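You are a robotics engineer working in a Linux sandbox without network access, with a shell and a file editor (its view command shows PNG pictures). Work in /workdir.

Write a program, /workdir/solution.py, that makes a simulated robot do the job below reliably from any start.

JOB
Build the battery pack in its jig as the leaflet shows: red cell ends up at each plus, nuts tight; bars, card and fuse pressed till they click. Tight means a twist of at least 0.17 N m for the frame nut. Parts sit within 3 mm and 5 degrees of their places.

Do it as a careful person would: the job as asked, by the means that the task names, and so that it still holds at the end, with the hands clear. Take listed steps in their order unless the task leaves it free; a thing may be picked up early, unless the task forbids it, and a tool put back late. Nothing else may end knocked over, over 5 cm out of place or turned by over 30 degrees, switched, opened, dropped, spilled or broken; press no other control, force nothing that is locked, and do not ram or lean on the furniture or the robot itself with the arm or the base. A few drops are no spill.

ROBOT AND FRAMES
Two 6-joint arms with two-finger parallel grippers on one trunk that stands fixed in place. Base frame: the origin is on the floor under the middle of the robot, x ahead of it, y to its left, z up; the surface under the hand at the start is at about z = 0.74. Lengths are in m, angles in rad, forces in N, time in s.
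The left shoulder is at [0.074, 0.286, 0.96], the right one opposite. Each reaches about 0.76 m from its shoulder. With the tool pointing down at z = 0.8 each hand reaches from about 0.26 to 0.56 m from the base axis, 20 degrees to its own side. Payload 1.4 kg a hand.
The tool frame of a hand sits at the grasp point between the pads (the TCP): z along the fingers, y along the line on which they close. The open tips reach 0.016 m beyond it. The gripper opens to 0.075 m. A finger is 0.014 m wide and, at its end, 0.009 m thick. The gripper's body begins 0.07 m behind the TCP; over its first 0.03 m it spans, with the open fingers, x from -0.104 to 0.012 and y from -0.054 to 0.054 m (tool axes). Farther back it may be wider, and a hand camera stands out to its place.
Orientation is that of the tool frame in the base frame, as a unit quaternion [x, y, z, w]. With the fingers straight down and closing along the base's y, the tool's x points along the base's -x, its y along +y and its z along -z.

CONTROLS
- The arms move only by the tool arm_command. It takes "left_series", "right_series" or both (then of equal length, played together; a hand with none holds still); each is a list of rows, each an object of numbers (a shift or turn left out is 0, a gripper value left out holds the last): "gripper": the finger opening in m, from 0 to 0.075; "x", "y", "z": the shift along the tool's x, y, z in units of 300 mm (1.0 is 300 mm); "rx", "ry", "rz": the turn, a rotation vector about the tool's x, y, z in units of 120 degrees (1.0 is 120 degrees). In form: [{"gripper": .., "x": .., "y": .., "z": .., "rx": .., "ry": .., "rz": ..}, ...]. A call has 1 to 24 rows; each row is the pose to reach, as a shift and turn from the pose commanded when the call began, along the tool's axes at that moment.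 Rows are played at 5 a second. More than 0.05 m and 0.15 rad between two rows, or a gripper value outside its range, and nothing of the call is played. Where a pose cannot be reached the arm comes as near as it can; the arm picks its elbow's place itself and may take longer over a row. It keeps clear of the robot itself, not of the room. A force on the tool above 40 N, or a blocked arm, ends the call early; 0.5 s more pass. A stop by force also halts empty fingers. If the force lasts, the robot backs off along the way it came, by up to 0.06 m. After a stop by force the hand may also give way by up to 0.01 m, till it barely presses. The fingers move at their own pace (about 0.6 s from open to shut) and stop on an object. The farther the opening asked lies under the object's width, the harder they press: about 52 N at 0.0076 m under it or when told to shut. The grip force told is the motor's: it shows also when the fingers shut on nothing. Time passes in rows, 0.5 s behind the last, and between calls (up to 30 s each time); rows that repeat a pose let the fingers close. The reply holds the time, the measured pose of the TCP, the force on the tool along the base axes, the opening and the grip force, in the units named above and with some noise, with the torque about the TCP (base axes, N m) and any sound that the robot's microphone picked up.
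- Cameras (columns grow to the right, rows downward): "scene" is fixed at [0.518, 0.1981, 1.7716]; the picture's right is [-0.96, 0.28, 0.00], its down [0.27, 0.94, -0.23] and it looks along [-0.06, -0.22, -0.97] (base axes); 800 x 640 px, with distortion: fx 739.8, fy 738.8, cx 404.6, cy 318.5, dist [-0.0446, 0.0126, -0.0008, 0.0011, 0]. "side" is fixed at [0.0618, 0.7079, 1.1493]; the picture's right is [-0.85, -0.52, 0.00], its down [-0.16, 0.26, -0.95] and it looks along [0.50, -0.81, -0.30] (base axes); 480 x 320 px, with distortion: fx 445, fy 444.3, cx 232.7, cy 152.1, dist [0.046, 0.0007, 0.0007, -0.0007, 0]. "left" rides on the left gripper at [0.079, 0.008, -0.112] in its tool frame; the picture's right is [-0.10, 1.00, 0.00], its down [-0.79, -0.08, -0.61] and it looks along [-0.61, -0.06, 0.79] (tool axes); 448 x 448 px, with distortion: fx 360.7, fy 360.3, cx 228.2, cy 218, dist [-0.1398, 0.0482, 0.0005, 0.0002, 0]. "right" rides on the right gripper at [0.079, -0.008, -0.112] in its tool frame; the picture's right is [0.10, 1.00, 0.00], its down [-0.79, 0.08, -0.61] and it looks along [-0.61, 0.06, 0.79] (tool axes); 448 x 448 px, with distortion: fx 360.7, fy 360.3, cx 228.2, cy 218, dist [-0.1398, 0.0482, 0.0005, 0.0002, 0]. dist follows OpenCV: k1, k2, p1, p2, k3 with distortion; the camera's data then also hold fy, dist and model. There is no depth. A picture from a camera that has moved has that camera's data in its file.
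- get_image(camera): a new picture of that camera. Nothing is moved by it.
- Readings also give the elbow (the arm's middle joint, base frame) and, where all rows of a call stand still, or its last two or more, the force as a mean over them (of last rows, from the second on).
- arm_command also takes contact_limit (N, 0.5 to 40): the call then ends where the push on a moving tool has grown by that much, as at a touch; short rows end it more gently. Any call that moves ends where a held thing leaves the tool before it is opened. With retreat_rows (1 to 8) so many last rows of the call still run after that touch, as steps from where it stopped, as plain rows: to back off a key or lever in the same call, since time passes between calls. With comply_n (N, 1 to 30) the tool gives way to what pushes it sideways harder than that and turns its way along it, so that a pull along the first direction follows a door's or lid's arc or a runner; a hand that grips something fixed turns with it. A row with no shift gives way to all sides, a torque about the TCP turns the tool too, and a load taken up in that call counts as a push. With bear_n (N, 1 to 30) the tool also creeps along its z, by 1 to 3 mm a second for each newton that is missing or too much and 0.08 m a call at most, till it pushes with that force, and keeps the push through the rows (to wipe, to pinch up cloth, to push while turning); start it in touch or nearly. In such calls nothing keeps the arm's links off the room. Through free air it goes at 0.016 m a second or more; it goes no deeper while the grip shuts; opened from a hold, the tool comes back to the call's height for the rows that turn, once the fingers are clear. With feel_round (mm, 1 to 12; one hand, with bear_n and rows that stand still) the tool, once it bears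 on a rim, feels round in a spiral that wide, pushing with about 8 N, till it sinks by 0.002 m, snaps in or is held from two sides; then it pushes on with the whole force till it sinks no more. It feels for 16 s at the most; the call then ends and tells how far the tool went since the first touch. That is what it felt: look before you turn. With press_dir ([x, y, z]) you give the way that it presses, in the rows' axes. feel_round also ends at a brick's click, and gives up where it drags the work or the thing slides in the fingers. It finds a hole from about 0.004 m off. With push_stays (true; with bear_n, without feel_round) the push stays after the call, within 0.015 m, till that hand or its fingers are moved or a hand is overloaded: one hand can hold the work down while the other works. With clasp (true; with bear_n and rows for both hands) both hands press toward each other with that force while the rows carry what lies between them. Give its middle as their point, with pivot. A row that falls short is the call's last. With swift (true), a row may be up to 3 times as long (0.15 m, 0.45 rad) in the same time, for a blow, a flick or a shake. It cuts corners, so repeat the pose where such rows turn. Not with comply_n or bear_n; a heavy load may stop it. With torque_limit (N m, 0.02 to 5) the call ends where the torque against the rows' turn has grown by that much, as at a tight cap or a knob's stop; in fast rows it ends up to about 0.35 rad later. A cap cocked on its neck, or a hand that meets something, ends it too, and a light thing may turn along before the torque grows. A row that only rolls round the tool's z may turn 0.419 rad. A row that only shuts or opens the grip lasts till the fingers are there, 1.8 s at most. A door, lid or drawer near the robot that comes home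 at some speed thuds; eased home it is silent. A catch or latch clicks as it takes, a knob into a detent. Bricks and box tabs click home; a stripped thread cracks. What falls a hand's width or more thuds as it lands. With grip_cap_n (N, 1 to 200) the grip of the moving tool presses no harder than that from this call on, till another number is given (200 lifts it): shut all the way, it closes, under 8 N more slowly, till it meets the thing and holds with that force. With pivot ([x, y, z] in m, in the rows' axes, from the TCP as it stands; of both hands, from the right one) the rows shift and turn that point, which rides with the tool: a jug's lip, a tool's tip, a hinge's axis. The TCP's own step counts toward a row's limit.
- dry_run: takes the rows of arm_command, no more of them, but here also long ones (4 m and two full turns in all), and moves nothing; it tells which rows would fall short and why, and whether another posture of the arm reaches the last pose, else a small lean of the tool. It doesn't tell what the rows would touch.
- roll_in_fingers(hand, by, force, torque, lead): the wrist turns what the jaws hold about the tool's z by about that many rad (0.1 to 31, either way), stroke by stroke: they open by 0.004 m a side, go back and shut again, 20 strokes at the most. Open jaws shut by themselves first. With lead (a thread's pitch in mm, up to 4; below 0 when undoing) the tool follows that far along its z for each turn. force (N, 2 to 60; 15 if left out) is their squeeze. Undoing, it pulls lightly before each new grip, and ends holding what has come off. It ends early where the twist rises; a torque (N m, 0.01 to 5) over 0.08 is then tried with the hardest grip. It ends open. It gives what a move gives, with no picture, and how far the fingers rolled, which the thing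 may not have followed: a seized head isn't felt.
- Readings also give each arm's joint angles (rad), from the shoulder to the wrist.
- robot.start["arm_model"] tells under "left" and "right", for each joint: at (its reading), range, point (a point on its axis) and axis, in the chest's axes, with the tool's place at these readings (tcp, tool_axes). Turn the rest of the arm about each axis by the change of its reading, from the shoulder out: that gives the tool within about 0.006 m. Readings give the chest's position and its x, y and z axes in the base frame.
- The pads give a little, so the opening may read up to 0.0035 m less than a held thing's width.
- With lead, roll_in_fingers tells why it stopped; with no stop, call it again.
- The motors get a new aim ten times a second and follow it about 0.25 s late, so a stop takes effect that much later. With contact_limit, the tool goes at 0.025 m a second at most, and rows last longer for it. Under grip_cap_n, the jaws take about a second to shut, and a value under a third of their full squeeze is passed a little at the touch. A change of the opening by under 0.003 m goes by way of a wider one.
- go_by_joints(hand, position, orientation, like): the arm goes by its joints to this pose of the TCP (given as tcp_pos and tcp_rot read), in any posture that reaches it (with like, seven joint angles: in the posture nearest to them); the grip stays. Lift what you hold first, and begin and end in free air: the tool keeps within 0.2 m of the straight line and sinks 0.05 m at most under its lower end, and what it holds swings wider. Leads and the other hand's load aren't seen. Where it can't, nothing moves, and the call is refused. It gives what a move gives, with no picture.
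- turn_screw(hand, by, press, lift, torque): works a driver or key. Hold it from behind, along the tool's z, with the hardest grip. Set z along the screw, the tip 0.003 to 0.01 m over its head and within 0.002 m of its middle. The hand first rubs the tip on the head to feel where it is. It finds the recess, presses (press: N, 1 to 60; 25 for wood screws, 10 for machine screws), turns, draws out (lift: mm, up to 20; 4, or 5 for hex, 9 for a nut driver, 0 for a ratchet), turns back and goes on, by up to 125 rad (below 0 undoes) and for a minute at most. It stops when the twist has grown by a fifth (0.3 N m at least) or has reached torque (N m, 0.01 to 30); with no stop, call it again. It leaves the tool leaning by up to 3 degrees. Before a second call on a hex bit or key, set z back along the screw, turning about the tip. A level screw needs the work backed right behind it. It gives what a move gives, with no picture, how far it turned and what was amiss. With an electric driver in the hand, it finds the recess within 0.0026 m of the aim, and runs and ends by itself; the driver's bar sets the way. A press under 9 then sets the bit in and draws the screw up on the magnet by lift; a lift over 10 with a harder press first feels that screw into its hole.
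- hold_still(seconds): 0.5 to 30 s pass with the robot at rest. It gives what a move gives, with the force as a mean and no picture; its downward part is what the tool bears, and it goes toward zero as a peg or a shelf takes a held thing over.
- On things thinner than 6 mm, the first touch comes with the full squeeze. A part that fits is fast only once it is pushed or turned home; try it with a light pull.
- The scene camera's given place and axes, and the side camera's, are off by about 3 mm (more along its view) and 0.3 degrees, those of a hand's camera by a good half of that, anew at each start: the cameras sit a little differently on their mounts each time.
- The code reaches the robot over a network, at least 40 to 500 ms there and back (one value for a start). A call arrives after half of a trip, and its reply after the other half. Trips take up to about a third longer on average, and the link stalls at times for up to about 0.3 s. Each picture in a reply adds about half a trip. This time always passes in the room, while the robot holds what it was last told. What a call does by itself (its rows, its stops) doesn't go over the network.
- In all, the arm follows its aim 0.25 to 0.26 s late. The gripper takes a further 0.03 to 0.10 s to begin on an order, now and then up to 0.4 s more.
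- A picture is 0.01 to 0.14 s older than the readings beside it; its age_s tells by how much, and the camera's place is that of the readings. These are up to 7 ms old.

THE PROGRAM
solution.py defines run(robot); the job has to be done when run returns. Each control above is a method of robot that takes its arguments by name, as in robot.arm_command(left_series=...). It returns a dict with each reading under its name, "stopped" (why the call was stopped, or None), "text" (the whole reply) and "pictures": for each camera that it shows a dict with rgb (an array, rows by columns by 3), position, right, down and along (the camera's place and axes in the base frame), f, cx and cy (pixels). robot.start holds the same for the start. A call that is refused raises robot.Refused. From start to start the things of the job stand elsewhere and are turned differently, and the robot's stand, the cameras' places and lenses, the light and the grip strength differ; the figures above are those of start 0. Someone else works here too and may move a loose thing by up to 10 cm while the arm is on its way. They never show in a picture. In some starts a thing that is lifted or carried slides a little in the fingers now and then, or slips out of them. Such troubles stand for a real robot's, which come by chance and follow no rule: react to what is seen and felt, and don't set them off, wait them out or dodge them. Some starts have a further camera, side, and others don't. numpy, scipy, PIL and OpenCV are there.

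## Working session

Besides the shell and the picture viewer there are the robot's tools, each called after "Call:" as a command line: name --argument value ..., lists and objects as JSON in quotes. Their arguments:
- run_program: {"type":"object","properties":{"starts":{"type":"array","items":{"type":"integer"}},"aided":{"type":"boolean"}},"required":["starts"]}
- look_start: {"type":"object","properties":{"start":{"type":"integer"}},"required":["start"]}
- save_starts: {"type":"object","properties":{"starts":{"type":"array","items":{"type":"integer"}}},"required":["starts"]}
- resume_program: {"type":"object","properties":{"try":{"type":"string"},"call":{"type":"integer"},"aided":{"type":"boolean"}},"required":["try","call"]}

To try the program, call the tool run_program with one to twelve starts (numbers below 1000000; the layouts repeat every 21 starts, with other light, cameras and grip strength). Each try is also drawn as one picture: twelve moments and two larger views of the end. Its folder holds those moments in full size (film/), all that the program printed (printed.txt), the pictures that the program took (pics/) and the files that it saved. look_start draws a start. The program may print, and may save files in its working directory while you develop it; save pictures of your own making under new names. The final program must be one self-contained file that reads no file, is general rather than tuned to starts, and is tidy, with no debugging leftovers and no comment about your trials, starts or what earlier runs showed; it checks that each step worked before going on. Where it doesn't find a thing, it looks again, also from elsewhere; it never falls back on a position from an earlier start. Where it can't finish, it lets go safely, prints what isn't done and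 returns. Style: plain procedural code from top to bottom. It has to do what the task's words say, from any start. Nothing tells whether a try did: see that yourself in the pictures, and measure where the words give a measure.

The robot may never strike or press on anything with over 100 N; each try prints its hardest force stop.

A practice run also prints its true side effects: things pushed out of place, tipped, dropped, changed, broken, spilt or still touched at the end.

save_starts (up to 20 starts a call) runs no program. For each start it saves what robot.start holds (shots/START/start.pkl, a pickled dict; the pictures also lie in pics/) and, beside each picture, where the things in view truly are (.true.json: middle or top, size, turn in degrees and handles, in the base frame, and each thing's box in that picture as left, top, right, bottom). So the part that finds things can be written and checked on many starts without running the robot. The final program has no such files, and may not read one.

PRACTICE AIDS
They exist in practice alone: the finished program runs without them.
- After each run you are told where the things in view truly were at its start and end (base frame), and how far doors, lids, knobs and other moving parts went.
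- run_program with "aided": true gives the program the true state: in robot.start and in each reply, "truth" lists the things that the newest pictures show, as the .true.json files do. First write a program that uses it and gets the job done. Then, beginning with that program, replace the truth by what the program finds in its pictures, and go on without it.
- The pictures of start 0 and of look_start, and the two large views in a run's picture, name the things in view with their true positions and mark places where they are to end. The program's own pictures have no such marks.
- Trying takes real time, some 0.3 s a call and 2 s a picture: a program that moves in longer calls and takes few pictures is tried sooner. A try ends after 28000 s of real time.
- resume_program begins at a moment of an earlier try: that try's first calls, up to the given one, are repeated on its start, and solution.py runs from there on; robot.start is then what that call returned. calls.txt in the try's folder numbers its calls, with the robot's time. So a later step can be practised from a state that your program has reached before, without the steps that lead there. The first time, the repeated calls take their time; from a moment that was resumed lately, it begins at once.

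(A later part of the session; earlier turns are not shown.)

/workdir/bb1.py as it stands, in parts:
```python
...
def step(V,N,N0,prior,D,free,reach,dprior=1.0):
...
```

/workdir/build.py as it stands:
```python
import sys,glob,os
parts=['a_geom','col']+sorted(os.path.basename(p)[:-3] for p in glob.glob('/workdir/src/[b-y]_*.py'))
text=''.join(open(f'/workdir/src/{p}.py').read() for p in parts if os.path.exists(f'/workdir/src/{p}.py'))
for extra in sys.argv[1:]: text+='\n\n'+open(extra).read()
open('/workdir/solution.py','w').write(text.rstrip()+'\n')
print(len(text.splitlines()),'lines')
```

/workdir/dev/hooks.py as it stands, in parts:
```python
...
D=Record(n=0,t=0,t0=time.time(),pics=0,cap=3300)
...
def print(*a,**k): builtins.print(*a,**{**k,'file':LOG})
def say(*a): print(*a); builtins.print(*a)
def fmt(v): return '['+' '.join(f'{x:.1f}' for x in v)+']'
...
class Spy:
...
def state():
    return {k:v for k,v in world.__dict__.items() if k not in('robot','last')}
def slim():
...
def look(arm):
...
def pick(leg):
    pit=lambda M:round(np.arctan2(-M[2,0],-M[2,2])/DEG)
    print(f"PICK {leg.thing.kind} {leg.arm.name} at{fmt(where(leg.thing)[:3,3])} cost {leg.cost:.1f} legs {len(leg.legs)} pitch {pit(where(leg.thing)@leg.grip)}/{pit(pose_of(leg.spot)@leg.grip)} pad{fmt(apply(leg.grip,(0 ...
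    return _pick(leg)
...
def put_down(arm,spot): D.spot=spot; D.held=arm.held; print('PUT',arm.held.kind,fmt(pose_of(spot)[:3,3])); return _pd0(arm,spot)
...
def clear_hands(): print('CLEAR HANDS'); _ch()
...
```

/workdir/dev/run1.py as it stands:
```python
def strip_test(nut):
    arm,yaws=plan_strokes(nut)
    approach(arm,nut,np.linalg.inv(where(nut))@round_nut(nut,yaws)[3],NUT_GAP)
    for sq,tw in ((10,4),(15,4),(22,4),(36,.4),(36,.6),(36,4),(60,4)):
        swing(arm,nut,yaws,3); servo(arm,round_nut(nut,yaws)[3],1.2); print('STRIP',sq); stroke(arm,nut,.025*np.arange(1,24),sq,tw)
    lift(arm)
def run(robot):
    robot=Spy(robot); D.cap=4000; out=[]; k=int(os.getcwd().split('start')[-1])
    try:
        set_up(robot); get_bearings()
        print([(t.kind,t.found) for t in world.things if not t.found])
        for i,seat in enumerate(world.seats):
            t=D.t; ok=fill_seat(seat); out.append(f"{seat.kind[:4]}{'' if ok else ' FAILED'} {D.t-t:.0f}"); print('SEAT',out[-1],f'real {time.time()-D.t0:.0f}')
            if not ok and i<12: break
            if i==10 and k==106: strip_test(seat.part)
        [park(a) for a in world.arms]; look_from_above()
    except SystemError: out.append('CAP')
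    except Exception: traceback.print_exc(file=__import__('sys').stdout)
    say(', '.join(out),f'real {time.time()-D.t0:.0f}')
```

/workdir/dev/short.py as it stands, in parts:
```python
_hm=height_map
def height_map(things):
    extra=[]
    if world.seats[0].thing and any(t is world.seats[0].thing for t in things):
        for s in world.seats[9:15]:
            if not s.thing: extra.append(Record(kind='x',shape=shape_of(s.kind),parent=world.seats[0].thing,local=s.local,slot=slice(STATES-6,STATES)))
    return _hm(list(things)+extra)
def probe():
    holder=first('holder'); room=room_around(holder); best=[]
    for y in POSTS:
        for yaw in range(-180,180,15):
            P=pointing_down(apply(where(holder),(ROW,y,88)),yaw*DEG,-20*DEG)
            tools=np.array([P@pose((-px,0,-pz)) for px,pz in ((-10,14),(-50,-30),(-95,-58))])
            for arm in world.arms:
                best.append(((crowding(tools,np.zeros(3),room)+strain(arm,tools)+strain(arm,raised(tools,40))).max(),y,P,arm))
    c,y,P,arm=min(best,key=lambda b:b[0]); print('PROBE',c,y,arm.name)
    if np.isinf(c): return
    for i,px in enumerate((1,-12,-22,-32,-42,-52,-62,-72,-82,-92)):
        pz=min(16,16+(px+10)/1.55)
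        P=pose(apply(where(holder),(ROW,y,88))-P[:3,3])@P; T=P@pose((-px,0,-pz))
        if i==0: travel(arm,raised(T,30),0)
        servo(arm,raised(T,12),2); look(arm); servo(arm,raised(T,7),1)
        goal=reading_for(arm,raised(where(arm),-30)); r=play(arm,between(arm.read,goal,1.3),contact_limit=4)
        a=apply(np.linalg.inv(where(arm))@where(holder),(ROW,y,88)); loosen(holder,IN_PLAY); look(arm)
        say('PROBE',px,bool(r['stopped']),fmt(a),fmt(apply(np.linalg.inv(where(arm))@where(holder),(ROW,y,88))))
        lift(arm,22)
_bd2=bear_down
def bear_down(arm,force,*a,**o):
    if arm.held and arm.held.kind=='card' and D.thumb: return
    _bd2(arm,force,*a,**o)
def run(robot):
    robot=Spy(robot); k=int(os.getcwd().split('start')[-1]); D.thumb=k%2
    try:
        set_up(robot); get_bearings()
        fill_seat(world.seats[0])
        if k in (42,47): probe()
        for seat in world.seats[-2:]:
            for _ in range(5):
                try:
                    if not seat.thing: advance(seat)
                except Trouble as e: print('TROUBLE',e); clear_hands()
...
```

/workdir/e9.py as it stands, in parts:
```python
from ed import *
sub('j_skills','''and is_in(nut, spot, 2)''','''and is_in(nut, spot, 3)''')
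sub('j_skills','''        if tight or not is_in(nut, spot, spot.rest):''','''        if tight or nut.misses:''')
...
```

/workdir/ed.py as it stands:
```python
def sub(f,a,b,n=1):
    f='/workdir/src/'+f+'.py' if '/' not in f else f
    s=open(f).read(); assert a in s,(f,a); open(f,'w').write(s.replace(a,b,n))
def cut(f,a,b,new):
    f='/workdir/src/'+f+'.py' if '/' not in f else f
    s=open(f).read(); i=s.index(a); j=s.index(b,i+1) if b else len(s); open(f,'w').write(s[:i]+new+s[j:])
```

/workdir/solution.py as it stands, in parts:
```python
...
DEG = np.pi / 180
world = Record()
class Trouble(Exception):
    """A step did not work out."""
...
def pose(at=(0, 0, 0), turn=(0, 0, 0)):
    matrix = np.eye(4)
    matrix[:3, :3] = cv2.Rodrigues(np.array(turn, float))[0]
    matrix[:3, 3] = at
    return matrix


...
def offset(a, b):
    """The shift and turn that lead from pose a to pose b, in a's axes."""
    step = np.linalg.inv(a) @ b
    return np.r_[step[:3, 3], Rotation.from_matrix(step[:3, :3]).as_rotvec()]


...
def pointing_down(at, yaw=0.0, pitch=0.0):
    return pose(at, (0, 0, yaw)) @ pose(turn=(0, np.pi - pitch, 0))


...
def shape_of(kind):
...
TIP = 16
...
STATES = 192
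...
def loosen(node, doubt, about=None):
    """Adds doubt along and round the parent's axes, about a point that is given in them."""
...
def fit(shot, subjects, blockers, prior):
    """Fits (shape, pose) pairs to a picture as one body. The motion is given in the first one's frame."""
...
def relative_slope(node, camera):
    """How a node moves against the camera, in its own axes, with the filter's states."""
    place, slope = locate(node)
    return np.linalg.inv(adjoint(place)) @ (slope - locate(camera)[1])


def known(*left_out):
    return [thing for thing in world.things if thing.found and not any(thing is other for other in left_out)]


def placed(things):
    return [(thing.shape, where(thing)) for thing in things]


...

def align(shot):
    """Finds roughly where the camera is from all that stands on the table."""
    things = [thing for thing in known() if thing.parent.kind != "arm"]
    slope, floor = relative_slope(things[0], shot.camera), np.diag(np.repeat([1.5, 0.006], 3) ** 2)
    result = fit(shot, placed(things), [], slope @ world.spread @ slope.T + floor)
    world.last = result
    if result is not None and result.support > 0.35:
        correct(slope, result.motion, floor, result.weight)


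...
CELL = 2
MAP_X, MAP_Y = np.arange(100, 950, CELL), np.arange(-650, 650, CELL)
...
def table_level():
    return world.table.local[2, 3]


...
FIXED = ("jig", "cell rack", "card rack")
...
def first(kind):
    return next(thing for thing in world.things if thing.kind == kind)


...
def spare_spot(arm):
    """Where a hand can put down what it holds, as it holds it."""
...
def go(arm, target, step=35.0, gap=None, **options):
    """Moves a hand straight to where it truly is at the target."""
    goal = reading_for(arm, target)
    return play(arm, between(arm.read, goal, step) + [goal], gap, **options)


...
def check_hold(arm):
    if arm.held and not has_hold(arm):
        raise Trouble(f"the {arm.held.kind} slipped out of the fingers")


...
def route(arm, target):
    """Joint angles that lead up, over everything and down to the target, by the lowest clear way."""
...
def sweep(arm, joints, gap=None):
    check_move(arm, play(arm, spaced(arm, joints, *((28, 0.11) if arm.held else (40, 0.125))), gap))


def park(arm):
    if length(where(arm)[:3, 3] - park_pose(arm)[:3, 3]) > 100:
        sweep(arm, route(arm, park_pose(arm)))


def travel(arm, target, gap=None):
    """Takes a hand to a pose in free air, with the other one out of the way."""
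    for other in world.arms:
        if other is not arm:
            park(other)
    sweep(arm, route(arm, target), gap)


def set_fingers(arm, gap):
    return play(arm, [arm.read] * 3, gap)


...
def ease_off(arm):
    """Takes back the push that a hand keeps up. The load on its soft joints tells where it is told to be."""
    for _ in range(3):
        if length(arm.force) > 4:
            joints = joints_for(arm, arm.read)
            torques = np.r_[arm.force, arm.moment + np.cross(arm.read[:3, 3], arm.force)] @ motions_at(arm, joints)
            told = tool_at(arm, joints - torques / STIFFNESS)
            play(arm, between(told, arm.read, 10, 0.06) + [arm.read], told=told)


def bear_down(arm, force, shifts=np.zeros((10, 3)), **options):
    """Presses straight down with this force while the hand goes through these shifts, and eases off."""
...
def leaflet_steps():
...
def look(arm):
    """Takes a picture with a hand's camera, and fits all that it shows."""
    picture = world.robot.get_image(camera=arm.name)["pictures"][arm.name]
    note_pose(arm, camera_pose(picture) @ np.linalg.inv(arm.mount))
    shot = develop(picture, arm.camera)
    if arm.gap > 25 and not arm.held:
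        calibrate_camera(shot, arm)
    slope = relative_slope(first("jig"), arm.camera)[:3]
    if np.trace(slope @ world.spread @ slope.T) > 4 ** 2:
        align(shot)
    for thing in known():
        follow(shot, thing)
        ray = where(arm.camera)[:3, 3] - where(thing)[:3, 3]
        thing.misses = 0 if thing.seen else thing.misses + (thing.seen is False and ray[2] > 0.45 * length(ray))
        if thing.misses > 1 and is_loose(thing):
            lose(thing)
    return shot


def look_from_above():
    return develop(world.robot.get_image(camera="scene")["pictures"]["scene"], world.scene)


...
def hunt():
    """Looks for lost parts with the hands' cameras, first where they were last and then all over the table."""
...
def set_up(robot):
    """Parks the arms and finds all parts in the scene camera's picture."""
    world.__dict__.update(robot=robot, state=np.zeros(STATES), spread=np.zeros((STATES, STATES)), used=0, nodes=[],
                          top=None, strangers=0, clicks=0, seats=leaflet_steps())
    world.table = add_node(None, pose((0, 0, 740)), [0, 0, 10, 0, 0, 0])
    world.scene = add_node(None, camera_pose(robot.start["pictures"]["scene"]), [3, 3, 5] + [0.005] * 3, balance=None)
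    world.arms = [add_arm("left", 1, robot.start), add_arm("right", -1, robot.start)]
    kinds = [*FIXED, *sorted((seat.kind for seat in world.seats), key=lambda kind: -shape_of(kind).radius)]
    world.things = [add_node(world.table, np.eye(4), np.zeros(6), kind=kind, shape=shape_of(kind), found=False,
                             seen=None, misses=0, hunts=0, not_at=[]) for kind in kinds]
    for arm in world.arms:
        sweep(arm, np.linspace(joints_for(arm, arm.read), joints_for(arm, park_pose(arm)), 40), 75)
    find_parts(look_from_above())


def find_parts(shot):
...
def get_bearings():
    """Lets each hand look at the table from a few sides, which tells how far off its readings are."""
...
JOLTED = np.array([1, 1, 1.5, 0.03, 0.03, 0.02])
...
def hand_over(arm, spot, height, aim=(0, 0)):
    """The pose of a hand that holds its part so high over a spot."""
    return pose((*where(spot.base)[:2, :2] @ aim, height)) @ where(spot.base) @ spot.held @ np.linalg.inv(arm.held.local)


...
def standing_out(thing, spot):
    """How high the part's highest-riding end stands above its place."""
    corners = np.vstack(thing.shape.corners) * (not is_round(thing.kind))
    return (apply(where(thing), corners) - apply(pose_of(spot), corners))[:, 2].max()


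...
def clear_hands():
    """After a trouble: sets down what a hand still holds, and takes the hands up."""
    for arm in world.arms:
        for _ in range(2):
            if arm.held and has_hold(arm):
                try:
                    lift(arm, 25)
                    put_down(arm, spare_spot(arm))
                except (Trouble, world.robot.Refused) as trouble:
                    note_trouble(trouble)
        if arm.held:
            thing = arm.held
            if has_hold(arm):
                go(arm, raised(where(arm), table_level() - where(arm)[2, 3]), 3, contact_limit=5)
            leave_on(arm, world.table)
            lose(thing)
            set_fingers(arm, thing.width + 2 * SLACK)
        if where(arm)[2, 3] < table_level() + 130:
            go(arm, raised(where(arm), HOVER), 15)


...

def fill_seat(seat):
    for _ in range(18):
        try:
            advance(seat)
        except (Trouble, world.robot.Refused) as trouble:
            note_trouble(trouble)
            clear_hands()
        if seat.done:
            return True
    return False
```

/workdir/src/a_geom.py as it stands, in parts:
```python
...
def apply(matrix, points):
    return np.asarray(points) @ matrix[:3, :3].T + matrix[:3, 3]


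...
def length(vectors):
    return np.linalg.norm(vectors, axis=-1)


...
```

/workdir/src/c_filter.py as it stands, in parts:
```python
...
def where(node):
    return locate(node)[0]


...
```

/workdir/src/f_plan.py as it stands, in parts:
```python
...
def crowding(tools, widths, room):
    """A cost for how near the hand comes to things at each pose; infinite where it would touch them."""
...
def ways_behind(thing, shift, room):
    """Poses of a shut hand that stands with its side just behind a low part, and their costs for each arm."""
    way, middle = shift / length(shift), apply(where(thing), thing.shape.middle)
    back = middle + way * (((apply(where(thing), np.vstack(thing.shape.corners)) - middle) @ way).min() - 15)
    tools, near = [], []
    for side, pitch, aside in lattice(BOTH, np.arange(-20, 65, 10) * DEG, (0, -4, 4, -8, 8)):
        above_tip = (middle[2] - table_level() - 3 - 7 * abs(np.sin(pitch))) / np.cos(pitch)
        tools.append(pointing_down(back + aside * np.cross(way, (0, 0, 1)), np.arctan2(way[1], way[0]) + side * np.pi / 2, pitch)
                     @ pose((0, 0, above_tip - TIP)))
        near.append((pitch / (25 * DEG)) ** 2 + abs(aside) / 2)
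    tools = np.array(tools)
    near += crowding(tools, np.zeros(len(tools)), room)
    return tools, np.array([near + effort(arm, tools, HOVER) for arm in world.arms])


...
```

View /workdir/v/a.png

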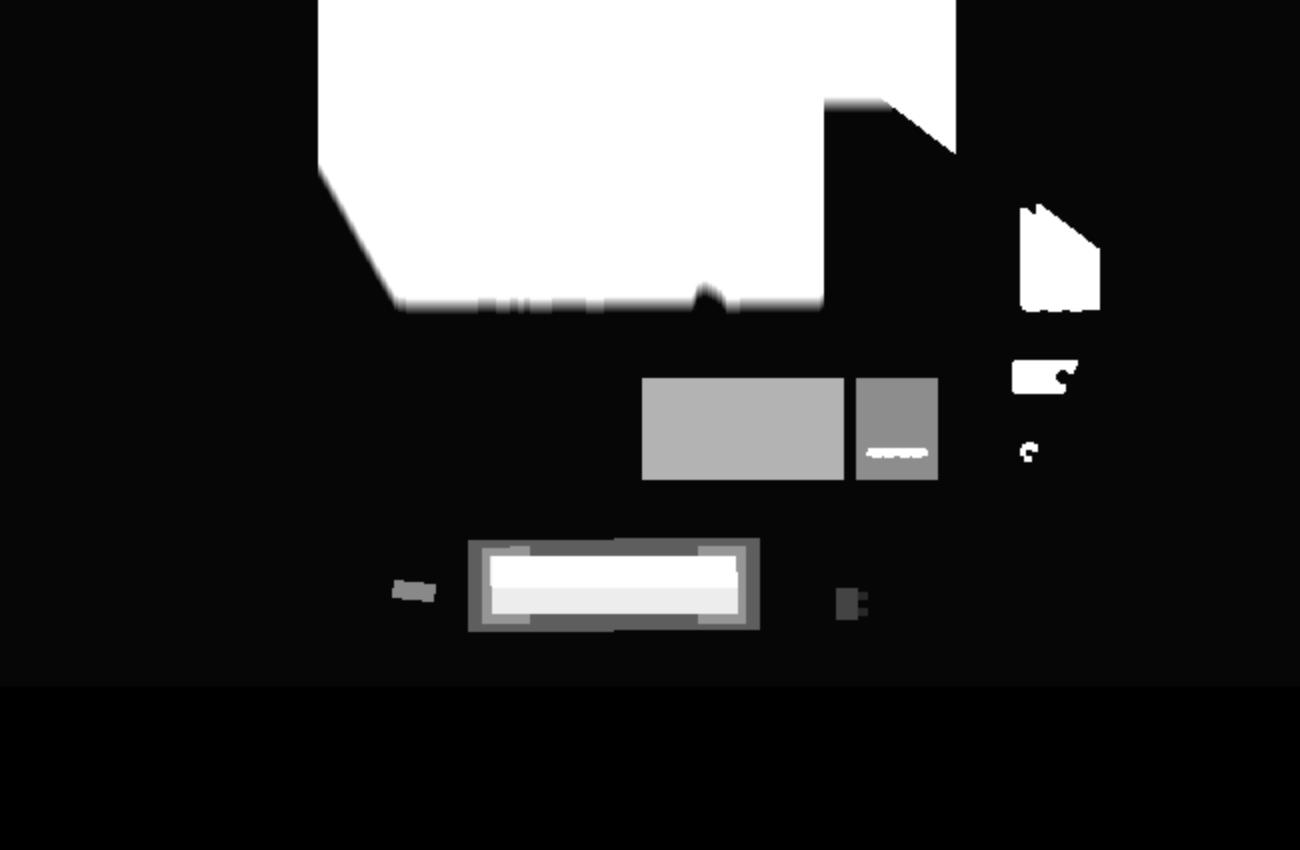

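```bash
cd /workdir && export OMP_NUM_THREADS=1 && python - <<'E'
from ed import *
sub('f_plan','''    """Poses of a shut hand that stands with its side just behind a low part, and their costs for each arm."""
    way, middle = shift / length(shift), apply(where(thing), thing.shape.middle)
''','''    """Poses of a shut hand that stands with its side square behind a low part, and their costs for each arm."""
    way, middle = shift / length(shift), apply(where(thing), thing.shape.middle)
    squarest = max(np.vstack([where(thing)[:3, :3].T, -where(thing)[:3, :3].T]) * (1, 1, 0), key=way.dot)
    askew, way = squarest @ way < 0.94, squarest / length(squarest)
''')
sub('f_plan','''    near += crowding(tools, np.zeros(len(tools)), room)
    return''','''    near += crowding(tools, np.zeros(len(tools)), room) + (np.inf if askew else 0)
    return''')
sub('f_plan','(0, -4, 4, -8, 8)):','(0, -3, 3, -6, 6, -9, 9)):')
E
(ONLY="yellow bar" python p1.py 17; ONLY="frame" python p1.py 0 6 15;  ONLY="fuse" python p1.py 7)
```

```text
fetch yellow bar [ 600. -112.] right 0.12 35 86 [ 0.   0.  17.5]
17 [364.  35.] 6s pushed | DRAG yellow bar [ 578. -240.] a-90 right [ 21. 128.] p30 y0 | FETCH yellow bar [ 600. -160.  741.] | yellow bar R 3 w16 p35/35 y90 holder
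0 [420. -64.] 2s pressed | DRAG frame [639. 116.] a90 left [-128.  -21.] p30 y-20 | frame L 3 w30 p35/35 y-90 holder
6 [ 365. -108.] 2s pressed | DRAG frame [607. -29.] a90 left [-107.   64.] p40 y-30 | frame L 3 w30 p40/40 y-90 holder
15 [421.  24.] 2s pressed | DRAG frame [612. 181.] a89 left [-128.    0.] p30 y-40 | frame L 3 w30 p35/35 y-89 holder
7 [358. -38.] 7s pushed | DRAG fuse [ 408. -136.] a106 right [   0. -108.] p0 y16 | fuse RR 18 w29 p15/15 y75 node | fuse R 9 w29 p-25/65 y0 holder
```

```bash
cd /workdir && export OMP_NUM_THREADS=1 && python - <<'E'
from ed import *
cut('j_skills','def fill_seat(seat):',None,'''def attempt(step, *arguments):
    """Runs a step, and frees the hands if it goes wrong."""
    try:
        step(*arguments)
    except world.faults as trouble:
        note_trouble(trouble)
        clear_hands()


def fill_seats():
    """Fills the seats in their order, as far as that works."""
    for seat in world.seats:
        for _ in range(18):
            if not seat.done:
                attempt(advance, seat)
        if not seat.done:
            return


def inspect():
    """Looks the finished pack over with both hands' cameras, and reopens any seat whose part has come out."""
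    seats = [seat for seat in world.seats if seat.clicks]
    for seat in seats:
        loosen(seat.part, JOLTED)
    for arm in world.arms:
        over = apply(where(first("holder")), (-10, arm.side * 30, 140))
        travel(arm, pointing_down(over, -arm.side * 20 * DEG, 10 * DEG), 75)
        look(arm)
    for seat in seats:
        if seat.part.misses > 1 or standing_out(seat.part, seat.spot) > 3:
            seat.done, seat.presses = False, 0


def run(robot):
    try:
        set_up(robot)
        attempt(get_bearings)
        fill_seats()
        if all(seat.done for seat in world.seats):
            attempt(inspect)
            fill_seats()
        for arm in 2 * world.arms:
            attempt(park, arm)
    except world.faults as trouble:
        print(trouble)
    left = [seat.kind for seat in world.seats if not seat.done]
    print("Not done: " + ", ".join(left) if left else "The battery pack is built.")
''')
sub('j_skills','except (Trouble, world.robot.Refused) as trouble:','except world.faults as trouble:')
sub('i_look','top=None, strangers=0, clicks=0, seats=leaflet_steps())','top=None, strangers=0, clicks=0, seats=leaflet_steps(),\n                          faults=(Trouble, robot.Refused, ValueError, cv2.error))')
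sub('i_look','''    find_parts(look_from_above())

''','''    for _ in range(3):
        if not all(first(kind).found for kind in FIXED):
            find_parts(look_from_above())
    if not first("jig").found:
        hunt()
    if not first("jig").found:
        raise Trouble("the jig is not to be seen")

''')
sub('i_look','''    slope = relative_slope(first("jig"), arm.camera)[:3]
    if np.trace(slope @ world.spread @ slope.T) > 4 ** 2:
        align(shot)
''','''    align(shot)
''')
sub('e_find','''    """Finds roughly where the camera is from all that stands on the table."""
    things = [thing for thing in known() if thing.parent.kind != "arm"]
    slope, floor = relative_slope(things[0], shot.camera), np.diag(np.repeat([1.5, 0.006], 3) ** 2)
    result = fit(shot, placed(things), [], slope @ world.spread @ slope.T + floor)
    world.last = result
''','''    """Finds roughly where the camera is, if that is in doubt, from all that stands on the table."""
    things = [thing for thing in known() if thing.parent.kind != "arm"]
    if not things:
        return
    slope, floor = relative_slope(things[0], shot.camera), np.diag(np.repeat([1.5, 0.006], 3) ** 2)
    prior = slope @ world.spread @ slope.T
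    result = fit(shot, placed(things), [], prior + floor) if np.trace(prior[:3, :3]) > 4 ** 2 else None
''')
sub('/workdir/dev/hooks.py',"not in('robot','last')","not in('robot','last','faults')")
open('dev/hooks.py','a').write('''_nt=note_trouble
def note_trouble(trouble):
    if not isinstance(trouble,Trouble): print('EXCEPTION',''.join(traceback.format_exception(trouble)[-4:]))
    print('TROUBLE',end=' '); _nt(trouble)
_att=attempt
def attempt(step,*a):
    _att(step,*a)
    if step is advance and a[0].done:
        D.out.append(f"{a[0].kind[:4]} {D.t-D.last:.0f}"); D.last=D.t; print('SEAT',D.out[-1],f'real {time.time()-D.t0:.0f}')
D.out=[]; D.last=0
_pf=plan_fetch
def plan_fetch(thing):
    w=_pf(thing)
    if w: print('FETCH',thing.kind,w.roll)
    return w
''')
sub('/workdir/dev/hooks.py','''    print(f"PICK {leg.thing.kind}''','''    if leg.spot: print(f"PICK w{leg.width:.0f} to {leg.spot.base.kind} lean {offset(leg.spot.local,leg.spot.held)[4]:.2f} {leg.thing.kind}''')
open('dev/run1.py','w').write('''_run=run
def run(robot):
    robot=Spy(robot); D.cap=4500
    try: _run(robot); look_from_above()
    except SystemError: D.out.append('CAP')
    except Exception: traceback.print_exc(file=__import__('sys').stdout)
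    say(', '.join(D.out),'| NOT DONE:',[s.kind for s in world.seats if not s.done],f'real {time.time()-D.t0:.0f}')
''')
open('dev/short.py','w').write('''_hm=height_map
D.ghosts=False
def height_map(things):
    extra=[]
    if D.ghosts and any(t is world.seats[0].part for t in things) and len(things)>5:
        for s in world.seats[9:15]:
            extra.append(Record(kind='x',shape=shape_of(s.kind),parent=world.seats[0].part,local=s.local,slot=slice(STATES-6,STATES)))
    return _hm(list(things)+extra)
def probe():
    front=world.leaflets.argmax(0); cols=np.flatnonzero(world.leaflets.any(0)&(np.abs(MAP_Y)<230))
    y=float(np.clip(-200,MAP_Y[cols[0]]+60,MAP_Y[cols[-1]]-60)); xf=MAP_X[front[int((y-MAP_Y[0])/CELL)]]; arm=world.arms[1]
    say('leaflet front',xf,y,MAP_Y[cols[[0,-1]]])
    for h,p in ((110,55),(160,65),(210,70),(260,75)):
        yaw=np.arctan2(y+286,xf-74); T=pointing_down((xf-50,y,table_level()+h),yaw,p*DEG)@pose((0,0,-TIP))
        travel(arm,T,0); T2=pose((h/1.9+70,0,0))@T
        for _ in range(3):
            r=go(arm,T2,5,contact_limit=4); say('PROBE',h,fmt(apply(where(arm),(0,0,TIP))-(xf,y,table_level())),fmt(arm.force),r['stopped'])
            if length(arm.force)>6 or not r['stopped']: break
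        go(arm,T)
_sink=sink_in
def sink_in(arm,spot):
    if D.drop:
        D.drop-=1; j=route(arm,hand_over(arm,spot,60)); n=np.random.default_rng(D.n).integers(3,len(j)*6//10); sweep(arm,j[:n+9])
        t=arm.held; print('DROP',t.kind,fmt(where(t)[:3,3])); set_fingers(arm,t.width+8); set_fingers(arm,0); check_hold(arm)
    _sink(arm,spot)
_install=install
def install(arm,seat,spot):
    if seat.kind in ('frame','nut') or seat.kind.endswith('bar'):
        if D.drop: sink_in(arm,spot)
        t=arm.held; look(arm); put_down(arm,spare_spot(arm)); seat.done=True; return
    _install(arm,seat,spot)
def fill(*a,**k): return _fill(*a,**k)
def _fill(mask, pixels, value=1): cv2.fillConvexPoly(mask, cv2.convexHull(np.int32(np.round(np.clip(pixels, -9999, 9999)))), value)
def run(robot):
    robot=Spy(robot); k=int(os.getcwd().split('start')[-1]); D.cap=CAP; D.drop=0
    try:
        set_up(robot); get_bearings()
        if k in PROBES: probe()
        for i in [0]+DROPS.get(k,[15,16]):
            seat=world.seats[i]; D.drop=int(k in DROPS and i>0); D.ghosts=i>14 and k not in DROPS
            for _ in range(9):
                if not seat.done: attempt(advance,seat)
            if not seat.done: D.out.append(seat.kind+' FAILED')
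        [park(a) for a in world.arms]; look_from_above()
    except SystemError: D.out.append('CAP')
    except Exception: traceback.print_exc(file=__import__('sys').stdout)
    say(', '.join(D.out),f'real {time.time()-D.t0:.0f}')
''')
open('dev/cfg.py','w').write('CAP=1200; PROBES=(23,); DROPS={22:[1,2,5,6],30:[12,13,14,10],31:[9,15,16,11]}\n')
E
python build.py dev/hooks.py dev/short.py dev/cfg.py && python -m pyflakes solution.py 2>/dev/null | head; python -c "import solution"; rm -f runs/01*/p*.pkl runs/02[0-3]*/p*.pkl
```

```text
2310 lines
```

Call:
run_program --starts '[8,29,14,35,4,0,5,23,7,22,30,31]'

```text
start 8: the program ran to its end; ended at 576 s after 402 calls; force stops 0; side effects: pack fuse is still touched; picture: runs/028_start8/film.png
truly, at the start (base frame, m): 
truly, at the end (base frame, m): 
hold 194, card 345, CAP real 1201

start 29: the program ran to its end; ended at 628 s after 381 calls; force stops 0; side effects: pack fuse is still touched; picture: runs/028_start29/film.png
truly, at the start (base frame, m): 
truly, at the end (base frame, m): 
hold 142, card FAILED, CAP real 1202

start 14: the program ran to its end; ended at 550 s after 339 calls; force stops 0; side effects: none; picture: runs/028_start14/film.png
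truly, at the start (base frame, m): 
truly, at the end (base frame, m): 
hold 112, CAP real 1204

start 35: the program ran to its end; ended at 579 s after 416 calls; force stops 0; side effects: none; picture: runs/028_start35/film.png
truly, at the start (base frame, m): 
truly, at the end (base frame, m): 
hold 98, card 460, CAP real 1201

start 4: the program ran to its end; ended at 542 s after 383 calls; force stops 0; side effects: none; picture: runs/028_start4/film.png
truly, at the start (base frame, m): 
truly, at the end (base frame, m): 
hold 110, CAP real 1204

start 0: the program ran to its end; ended at 645 s after 298 calls; force stops 0; side effects: pack fuse is still touched; picture: runs/028_start0/film.png
truly, at the start (base frame, m): 
truly, at the end (base frame, m): 
hold 370, card 144, CAP real 1203

start 5: the program ran to its end; ended at 533 s after 425 calls; force stops 0; side effects: none; picture: runs/028_start5/film.png
truly, at the start (base frame, m): 
truly, at the end (base frame, m): 
hold 109, CAP real 1202

start 23: the program ran to its end; ended at 604 s after 208 calls; force stops 0; side effects: none; picture: runs/028_start23/film.png
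truly, at the start (base frame, m): 
truly, at the end (base frame, m): 
114  228]
PROBE 110 [-48.5 -3.2 108.2] [3.0 0.1 -1.5] stopped in row 2 (right hand): the force on the tool changed by as much as was asked; the commanded pose now lies on the row's line, as far along as the tool got
PROBE 110 [-45.7 -3.3 109.4] [1.4 -0.1 -1.2] stopped in row 3 (right hand): the force on the tool changed by as much as was asked; the commanded pose now lies on the row's line, as far along as the tool got
PROBE 110 [-44.3 -3.7 109.0] [3.1 0.9 -0.7] stopped in row 2 (right hand): the force on the tool changed by as much as was asked; the commanded pose now lies on the row's line, as far along as the tool got
PROBE 160 [-48.3 1.2 160.8] [2.2 2.1 -1.3] stopped in row 3 (right hand): the force on the tool changed by as much as was asked; the commanded pose now lies on the row's line, as far along as the tool got
PROBE 160 [-45.6 0.7 160.9] [2.7 1.6 -0.8] stopped in row 2 (right hand): the force on the tool changed by as much as was asked; the commanded pose now lies on the row's line, as far along as the tool got
PROBE 160 [-42.4 0.5 162.9] [1.8 1.1 -0.1] stopped in row 3 (right hand): the force on the tool changed by as much as was asked; the commanded pose now lies on the row's line, as far along as the tool got
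PROBE 210 [-46.4 0.4 211.6] [2.1 0.7 0.1] stopped in row 3 (right hand): the force on the tool changed by as much as was asked; the commanded pose now lies on the row's line, as far along as the tool got
PROBE 210 [-45.0 1.2 212.3] [1.0 0.3 -0.4] stopped in row 2 (right hand): the force on the tool changed by as much as was asked; the commanded pose now lies on the row's line, as far along as the tool got
PROBE 210 [-44.3 1.2 210.4] [2.2 1.0 -0.8] stopped in row 2 (right hand): the force on the tool changed by as much as was asked; the commanded pose now lies on the row's line, as far along as the tool got
PROBE 260 [-48.9 -0.8 259.1] [3.3 0.1 -0.3] stopped in row 2 (right hand): the force on the tool changed by as much as was asked; the commanded pose now lies on the row's line, as far along as the tool got
PROBE 260 [-46.6 -0.0 260.3] [1.5 -0.5 -0.1] stopped in row 2 (right hand): the force on the tool changed by as much as was asked; the commanded pose now lies on the row's line, as far along as the tool got
PROBE 260 [-45.0 -0.8 258.8] [1.3 1.1 0.0] stopped in row 2 (right hand): the force on the tool changed by as much as was asked; the commanded pose now lies on the row's line, as far along as the tool got
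hold 183, CAP real 1202

start 7: the program ran to its end; ended at 392 s after 224 calls; force stops 0; side effects: none; picture: runs/028_start7/film.png
truly, at the start (base frame, m): 
truly, at the end (base frame, m): 
hold 102, card 160, fuse 125 real 859

start 22: the program ran to its end; ended at 385 s after 205 calls; force stops 0; side effects: none; picture: runs/028_start22/film.png
truly, at the start (base frame, m): 
truly, at the end (base frame, m): lower cell frame middle [0.37, 0.021, 0.796], turned -90.0 degrees; lithium cell middle [0.382, 0.099, 0.788], turned -14.0 degrees; lithium cell middle [0.383, 0.076, 0.788], turned -30.0 degrees; lithium cell middle [0.383, 0.055, 0.788], turned -32.0 degrees; lithium cell middle [0.383, 0.032, 0.788], turned -30.0 degrees; lithium cell middle [0.437, -0.14, 0.749], turned -42.0 degrees; lithium cell middle [0.441, -0.045, 0.749], turned -25.0 degrees; lithium cell middle [0.542, -0.149, 0.771], turned 19.0 degrees; lithium cell middle [0.453, -0.224, 0.749], turned 155.0 degrees; upper cell frame middle [0.571, 0.185, 0.746], turned -90.0 degrees; frame nut middle [0.332, 0.211, 0.748], turned 123.0 degrees; frame nut middle [0.391, 0.223, 0.748], turned 4.0 degrees; red link bar middle [0.309, 0.098, 0.748], turned 95.0 degrees; yellow link bar middle [0.338, -0.317, 0.748], turned 117.0 degrees; blue link bar middle [0.382, -0.163, 0.748], turned -10.0 degrees; protection card middle [0.5, -0.263, 0.763], turned -90.0 degrees
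hold 100, plus 68, plus 61, minu 62, minu 88 real 914

start 30: the program ran to its end; ended at 562 s after 262 calls; force stops 0; side effects: none; picture: runs/028_start30/film.png
truly, at the start (base frame, m): 
truly, at the end (base frame, m): 
hold 104, blue 68, yellow bar FAILED, red  321, nut 65 real 1199

start 31: the program ran to its end; ended at 530 s after 177 calls; force stops 0; side effects: none; picture: runs/028_start31/film.png
truly, at the start (base frame, m): 
truly, at the end (base frame, m): 
hold 190, fram 186, CAP real 1202
```

```bash
cd /workdir; for k in 8 29 14 35 4 0 5 23; do echo "=== $k"; grep -h "^PICK\|^TROUBLE\|^SEAT\|^DRAG\|^THUMB\|^EXC\|^LOSE\|^PUT\|heard\|FETCH" runs/028_start$k/log.txt | sed 's/.*\(heard.*\)/\1/' | cut -c1-150 | uniq -c | head -42; done
```

```text
=== 8
      1 PICK w56 to jig lean 0.00 holder left at[442.3 48.6 738.4] cost 0.6 legs 1 pitch 20/20 pad[0.0 0.0 11.0]
      1 SEAT hold 194 real 486
      1 PICK w6 to holder lean -0.23 card right at[450.4 -418.1 743.1] cost 10.5 legs 1 pitch 5/5 pad[0.0 0.0 34.0]
      1 TROUBLE the right hand is held up
      1 PUT card [451.4 -417.8 743.4]
      1 PICK w6 to holder lean -0.23 card right at[451.2 -417.7 748.0] cost 10.0 legs 1 pitch 15/15 pad[0.0 0.0 34.0]
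      1 TROUBLE the right hand is held up
      1 PUT card [451.6 -417.5 744.2]
      1 PICK w6 to holder lean -0.23 card right at[451.7 -416.5 749.1] cost 12.8 legs 1 pitch -4/-5 pad[0.0 0.0 37.0]
      1 THUMB card left z [ 0.34  0.   -0.94] x [0.94 0.   0.34]
      1 heard: snap
      1 SEAT card 345 real 1152
      1 PICK w29 to card rack lean 0.28 fuse right at[387.1 -282.4 743.9] cost 31.6 legs 1 pitch -20/70 pad[-7.6 0.0 22.0]
      1 PUT fuse [451.6 -417.3 746.1]
=== 29
      1 PICK w56 to jig lean 0.00 holder left at[438.1 40.6 737.8] cost 0.6 legs 1 pitch 20/20 pad[0.0 0.0 11.0]
      1 SEAT hold 142 real 410
      1 PICK w6 to holder lean -0.23 card right at[443.5 -425.5 742.1] cost 10.3 legs 1 pitch 5/5 pad[0.0 0.0 37.0]
      1 PICK w60 to holder lean 0.00 card left at[300.8 -175.9 756.9] cost 6.8 legs 1 pitch -13/-6 pad[0.0 0.0 30.0]
      1 TROUBLE the card is stuck in the pack
      1 THUMB card left z [-0. -0. -1.] x [ 1.  0. -0.]
      1 TROUBLE the card is not fast in its place
      1 THUMB card right z [-0.  0. -1.] x [-0. -1. -0.]
      1 TROUBLE the card is not fast in its place
      1 THUMB card left z [-0.  0. -1.] x [ 1.  0. -0.]
      1 TROUBLE the card is not fast in its place
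      1 THUMB card left z [ 0.17  0.03 -0.98] x [0.97 0.17 0.17]
      1 TROUBLE the card is not fast in its place
      1 PICK w60 to holder lean 0.00 card left at[298.0 -175.7 758.4] cost 21.6 legs 1 pitch -16/-15 pad[0.0 0.0 34.0]
      1 TROUBLE the card is stuck in the pack
      1 THUMB card left z [ 0.34  0.   -0.94] x [0.94 0.   0.34]
      1 TROUBLE the card is not fast in its place
      1 THUMB card left z [ 0.38 -0.66 -0.64] x [-0.32  0.56 -0.77]
      1 TROUBLE the card is not fast in its place
      1 PICK w29 to card rack lean 0.28 fuse right at[380.7 -289.1 741.4] cost 28.8 legs 1 pitch -20/70 pad[-7.6 0.0 26.0]
      1 PUT fuse [443.8 -424.9 743.7]
      1 PICK w8 to holder lean 0.28 fuse right at[444.6 -424.4 743.7] cost 10.3 legs 1 pitch 5/5 pad[0.0 0.0 29.0]
=== 14
      1 PICK w56 to jig lean 0.00 holder right at[462.0 7.4 736.3] cost 0.7 legs 1 pitch 20/20 pad[0.0 0.0 11.0]
      1 SEAT hold 112 real 378
      1 PICK w6 to holder lean -0.23 card right at[453.7 -401.8 740.9] cost 9.9 legs 1 pitch 10/10 pad[0.0 0.0 34.0]
      1 TROUBLE the card does not go into its place
      1 PUT card [453.5 -401.8 740.5]
      1 TROUBLE the right hand is held up
      1 PUT card [453.5 -401.9 740.4]
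      1 TROUBLE the right hand is held up
      1 LOSE card [451.9 -397.4 751.4]
=== 35
      1 PICK w56 to jig lean 0.00 holder right at[467.5 0.1 738.4] cost 0.7 legs 1 pitch 20/20 pad[0.0 0.0 11.0]
      1 SEAT hold 98 real 288
      1 PICK w6 to holder lean -0.23 card right at[455.4 -409.8 743.2] cost 10.5 legs 1 pitch 10/10 pad[0.0 0.0 34.0]
      1 TROUBLE the right hand is held up
      1 PUT card [456.9 -409.8 743.4]
      1 PICK w6 to holder lean -0.23 card right at[456.3 -409.8 747.2] cost 10.2 legs 1 pitch -1/0 pad[0.0 0.0 34.0]
      1 TROUBLE the right hand is held up
      1 PUT card [456.9 -409.6 743.5]
      1 TROUBLE the right hand is held up
      1 PUT card [457.0 -409.5 743.5]
      1 TROUBLE the right hand is held up
      1 LOSE card [456.0 -407.7 761.1]
      1 PICK w6 to holder lean -0.23 card right at[457.8 -409.5 743.4] cost 13.7 legs 1 pitch 0/0 pad[0.0 0.0 34.0]
      1 THUMB card left z [ 0.17  0.   -0.98] x [0.98 0.   0.17]
      1 heard: snap
      1 SEAT card 460 real 1173
      1 PICK w29 to node lean -0.00 fuse right at[564.4 -254.3 742.9] cost 42.8 legs 2 pitch 15/15 pad[-7.6 0.0 22.0]
=== 4
      1 PICK w56 to jig lean 0.00 holder left at[499.5 174.9 739.0] cost 0.6 legs 1 pitch 15/15 pad[0.0 0.0 11.0]
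      1 SEAT hold 110 real 394
      1 PICK w6 to holder lean -0.23 card right at[496.2 -297.8 743.3] cost 10.3 legs 1 pitch 10/10 pad[0.0 0.0 37.0]
      1 TROUBLE the card does not go into its place
      1 PUT card [495.8 -297.6 744.1]
      1 PICK w6 to holder lean -0.23 card right at[497.2 -298.8 747.1] cost 10.6 legs 1 pitch 20/20 pad[0.0 0.0 37.0]
      1 TROUBLE the right hand is held up
      1 PUT card [495.8 -297.4 744.1]
      1 PICK w6 to holder lean -0.23 card right at[496.9 -298.4 747.4] cost 10.8 legs 1 pitch -5/-5 pad[0.0 0.0 37.0]
      1 TROUBLE the right hand is held up
      1 PUT card [495.9 -297.7 744.1]
      1 TROUBLE the right hand is held up
      1 TROUBLE there is no room to put the card down
      1 LOSE card [496.0 -293.3 772.6]
=== 0
      1 PICK w56 to jig lean 0.00 holder left at[519.7 78.5 736.7] cost 1.0 legs 1 pitch 25/25 pad[0.0 0.0 11.0]
      1 TROUBLE the holder does not go into its place
      2 TROUBLE there is no room to put the holder down
      1 LOSE holder [407.7 -79.8 768.9]
      1 PICK w56 to jig lean 0.00 holder right at[409.0 -83.1 748.1] cost 0.8 legs 1 pitch 5/5 pad[0.0 0.0 14.0]
      1 SEAT hold 370 real 826
      1 PICK w60 to holder lean 0.00 card right at[550.9 -360.7 741.4] cost 5.1 legs 1 pitch 43/45 pad[-6.0 0.0 30.0]
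      1 heard: snap stopped in row 10 (right hand): it sank and bears again, or is held from two sides; the commanded pose is now the measured one
      1 PICK w60 to holder lean 0.00 card right at[407.3 -114.4 754.4] cost 6.4 legs 1 pitch 59/50 pad[-6.0 0.0 30.0]
      1 heard: pop stopped in row 6 (right hand): the force on the tool changed by as much as was asked; the commanded pose now lies on the row's line, as far
      1 TROUBLE the card is stuck in the pack
      1 THUMB card left z [ 0.17  0.03 -0.98] x [0.97 0.17 0.17]
      1 heard: snap stopped in row 4 (left hand): the force on the tool changed by as much as was asked; the commanded pose now lies on the row's line, as far
      1 TROUBLE the card is not fast in its place
      1 THUMB card left z [ 0.34  0.06 -0.94] x [0.93 0.16 0.34]
      1 SEAT card 144 real 1025
      1 PICK w29 to node lean 0.00 fuse right at[461.8 -250.3 740.3] cost 21.4 legs 2 pitch 15/15 pad[-7.6 0.0 26.0]
      1 PUT fuse [364.0 -305.2 740.2]
      1 PICK w29 to holder lean 0.00 fuse right at[363.6 -305.9 740.2] cost 7.1 legs 1 pitch -25/65 pad[-7.6 0.0 22.0]
      1 heard: snap stopped in row 10 (right hand): it sank and bears again, or is held from two sides; the commanded pose is now the measured one
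=== 5
      1 PICK w56 to jig lean 0.00 holder left at[470.7 93.1 738.2] cost 0.4 legs 1 pitch 15/15 pad[0.0 0.0 11.0]
      1 SEAT hold 109 real 383
      1 PICK w6 to holder lean -0.23 card right at[514.1 -367.0 742.2] cost 10.2 legs 1 pitch 0/0 pad[0.0 0.0 34.0]
      1 TROUBLE the card does not go into its place
      1 PUT card [514.6 -366.2 744.1]
      1 TROUBLE the card does not go into its place
      1 PUT card [514.6 -366.0 744.0]
      1 PICK w60 to holder lean 0.00 card right at[513.5 -366.7 744.9] cost 7.4 legs 1 pitch 39/40 pad[-7.0 0.0 30.0]
      1 LOSE card [513.4 -366.7 745.0]
      1 TROUBLE the card is not where it was
=== 23
      1 PICK w56 to jig lean 0.00 holder left at[483.8 224.5 734.3] cost 0.2 legs 1 pitch 10/10 pad[0.0 0.0 11.0]
      1 SEAT hold 183 real 458
      1 PICK w6 to holder lean -0.23 card right at[502.3 -231.9 738.4] cost 10.5 legs 1 pitch 5/5 pad[0.0 0.0 34.0]
      1 PICK w60 to holder lean 0.00 card left at[356.6 15.5 755.2] cost 7.4 legs 1 pitch 68/60 pad[0.0 0.0 30.0]
      1 LOSE card [356.6 15.5 755.0]
      1 TROUBLE the card is not where it was
      2 TROUBLE no card is to be seen
```

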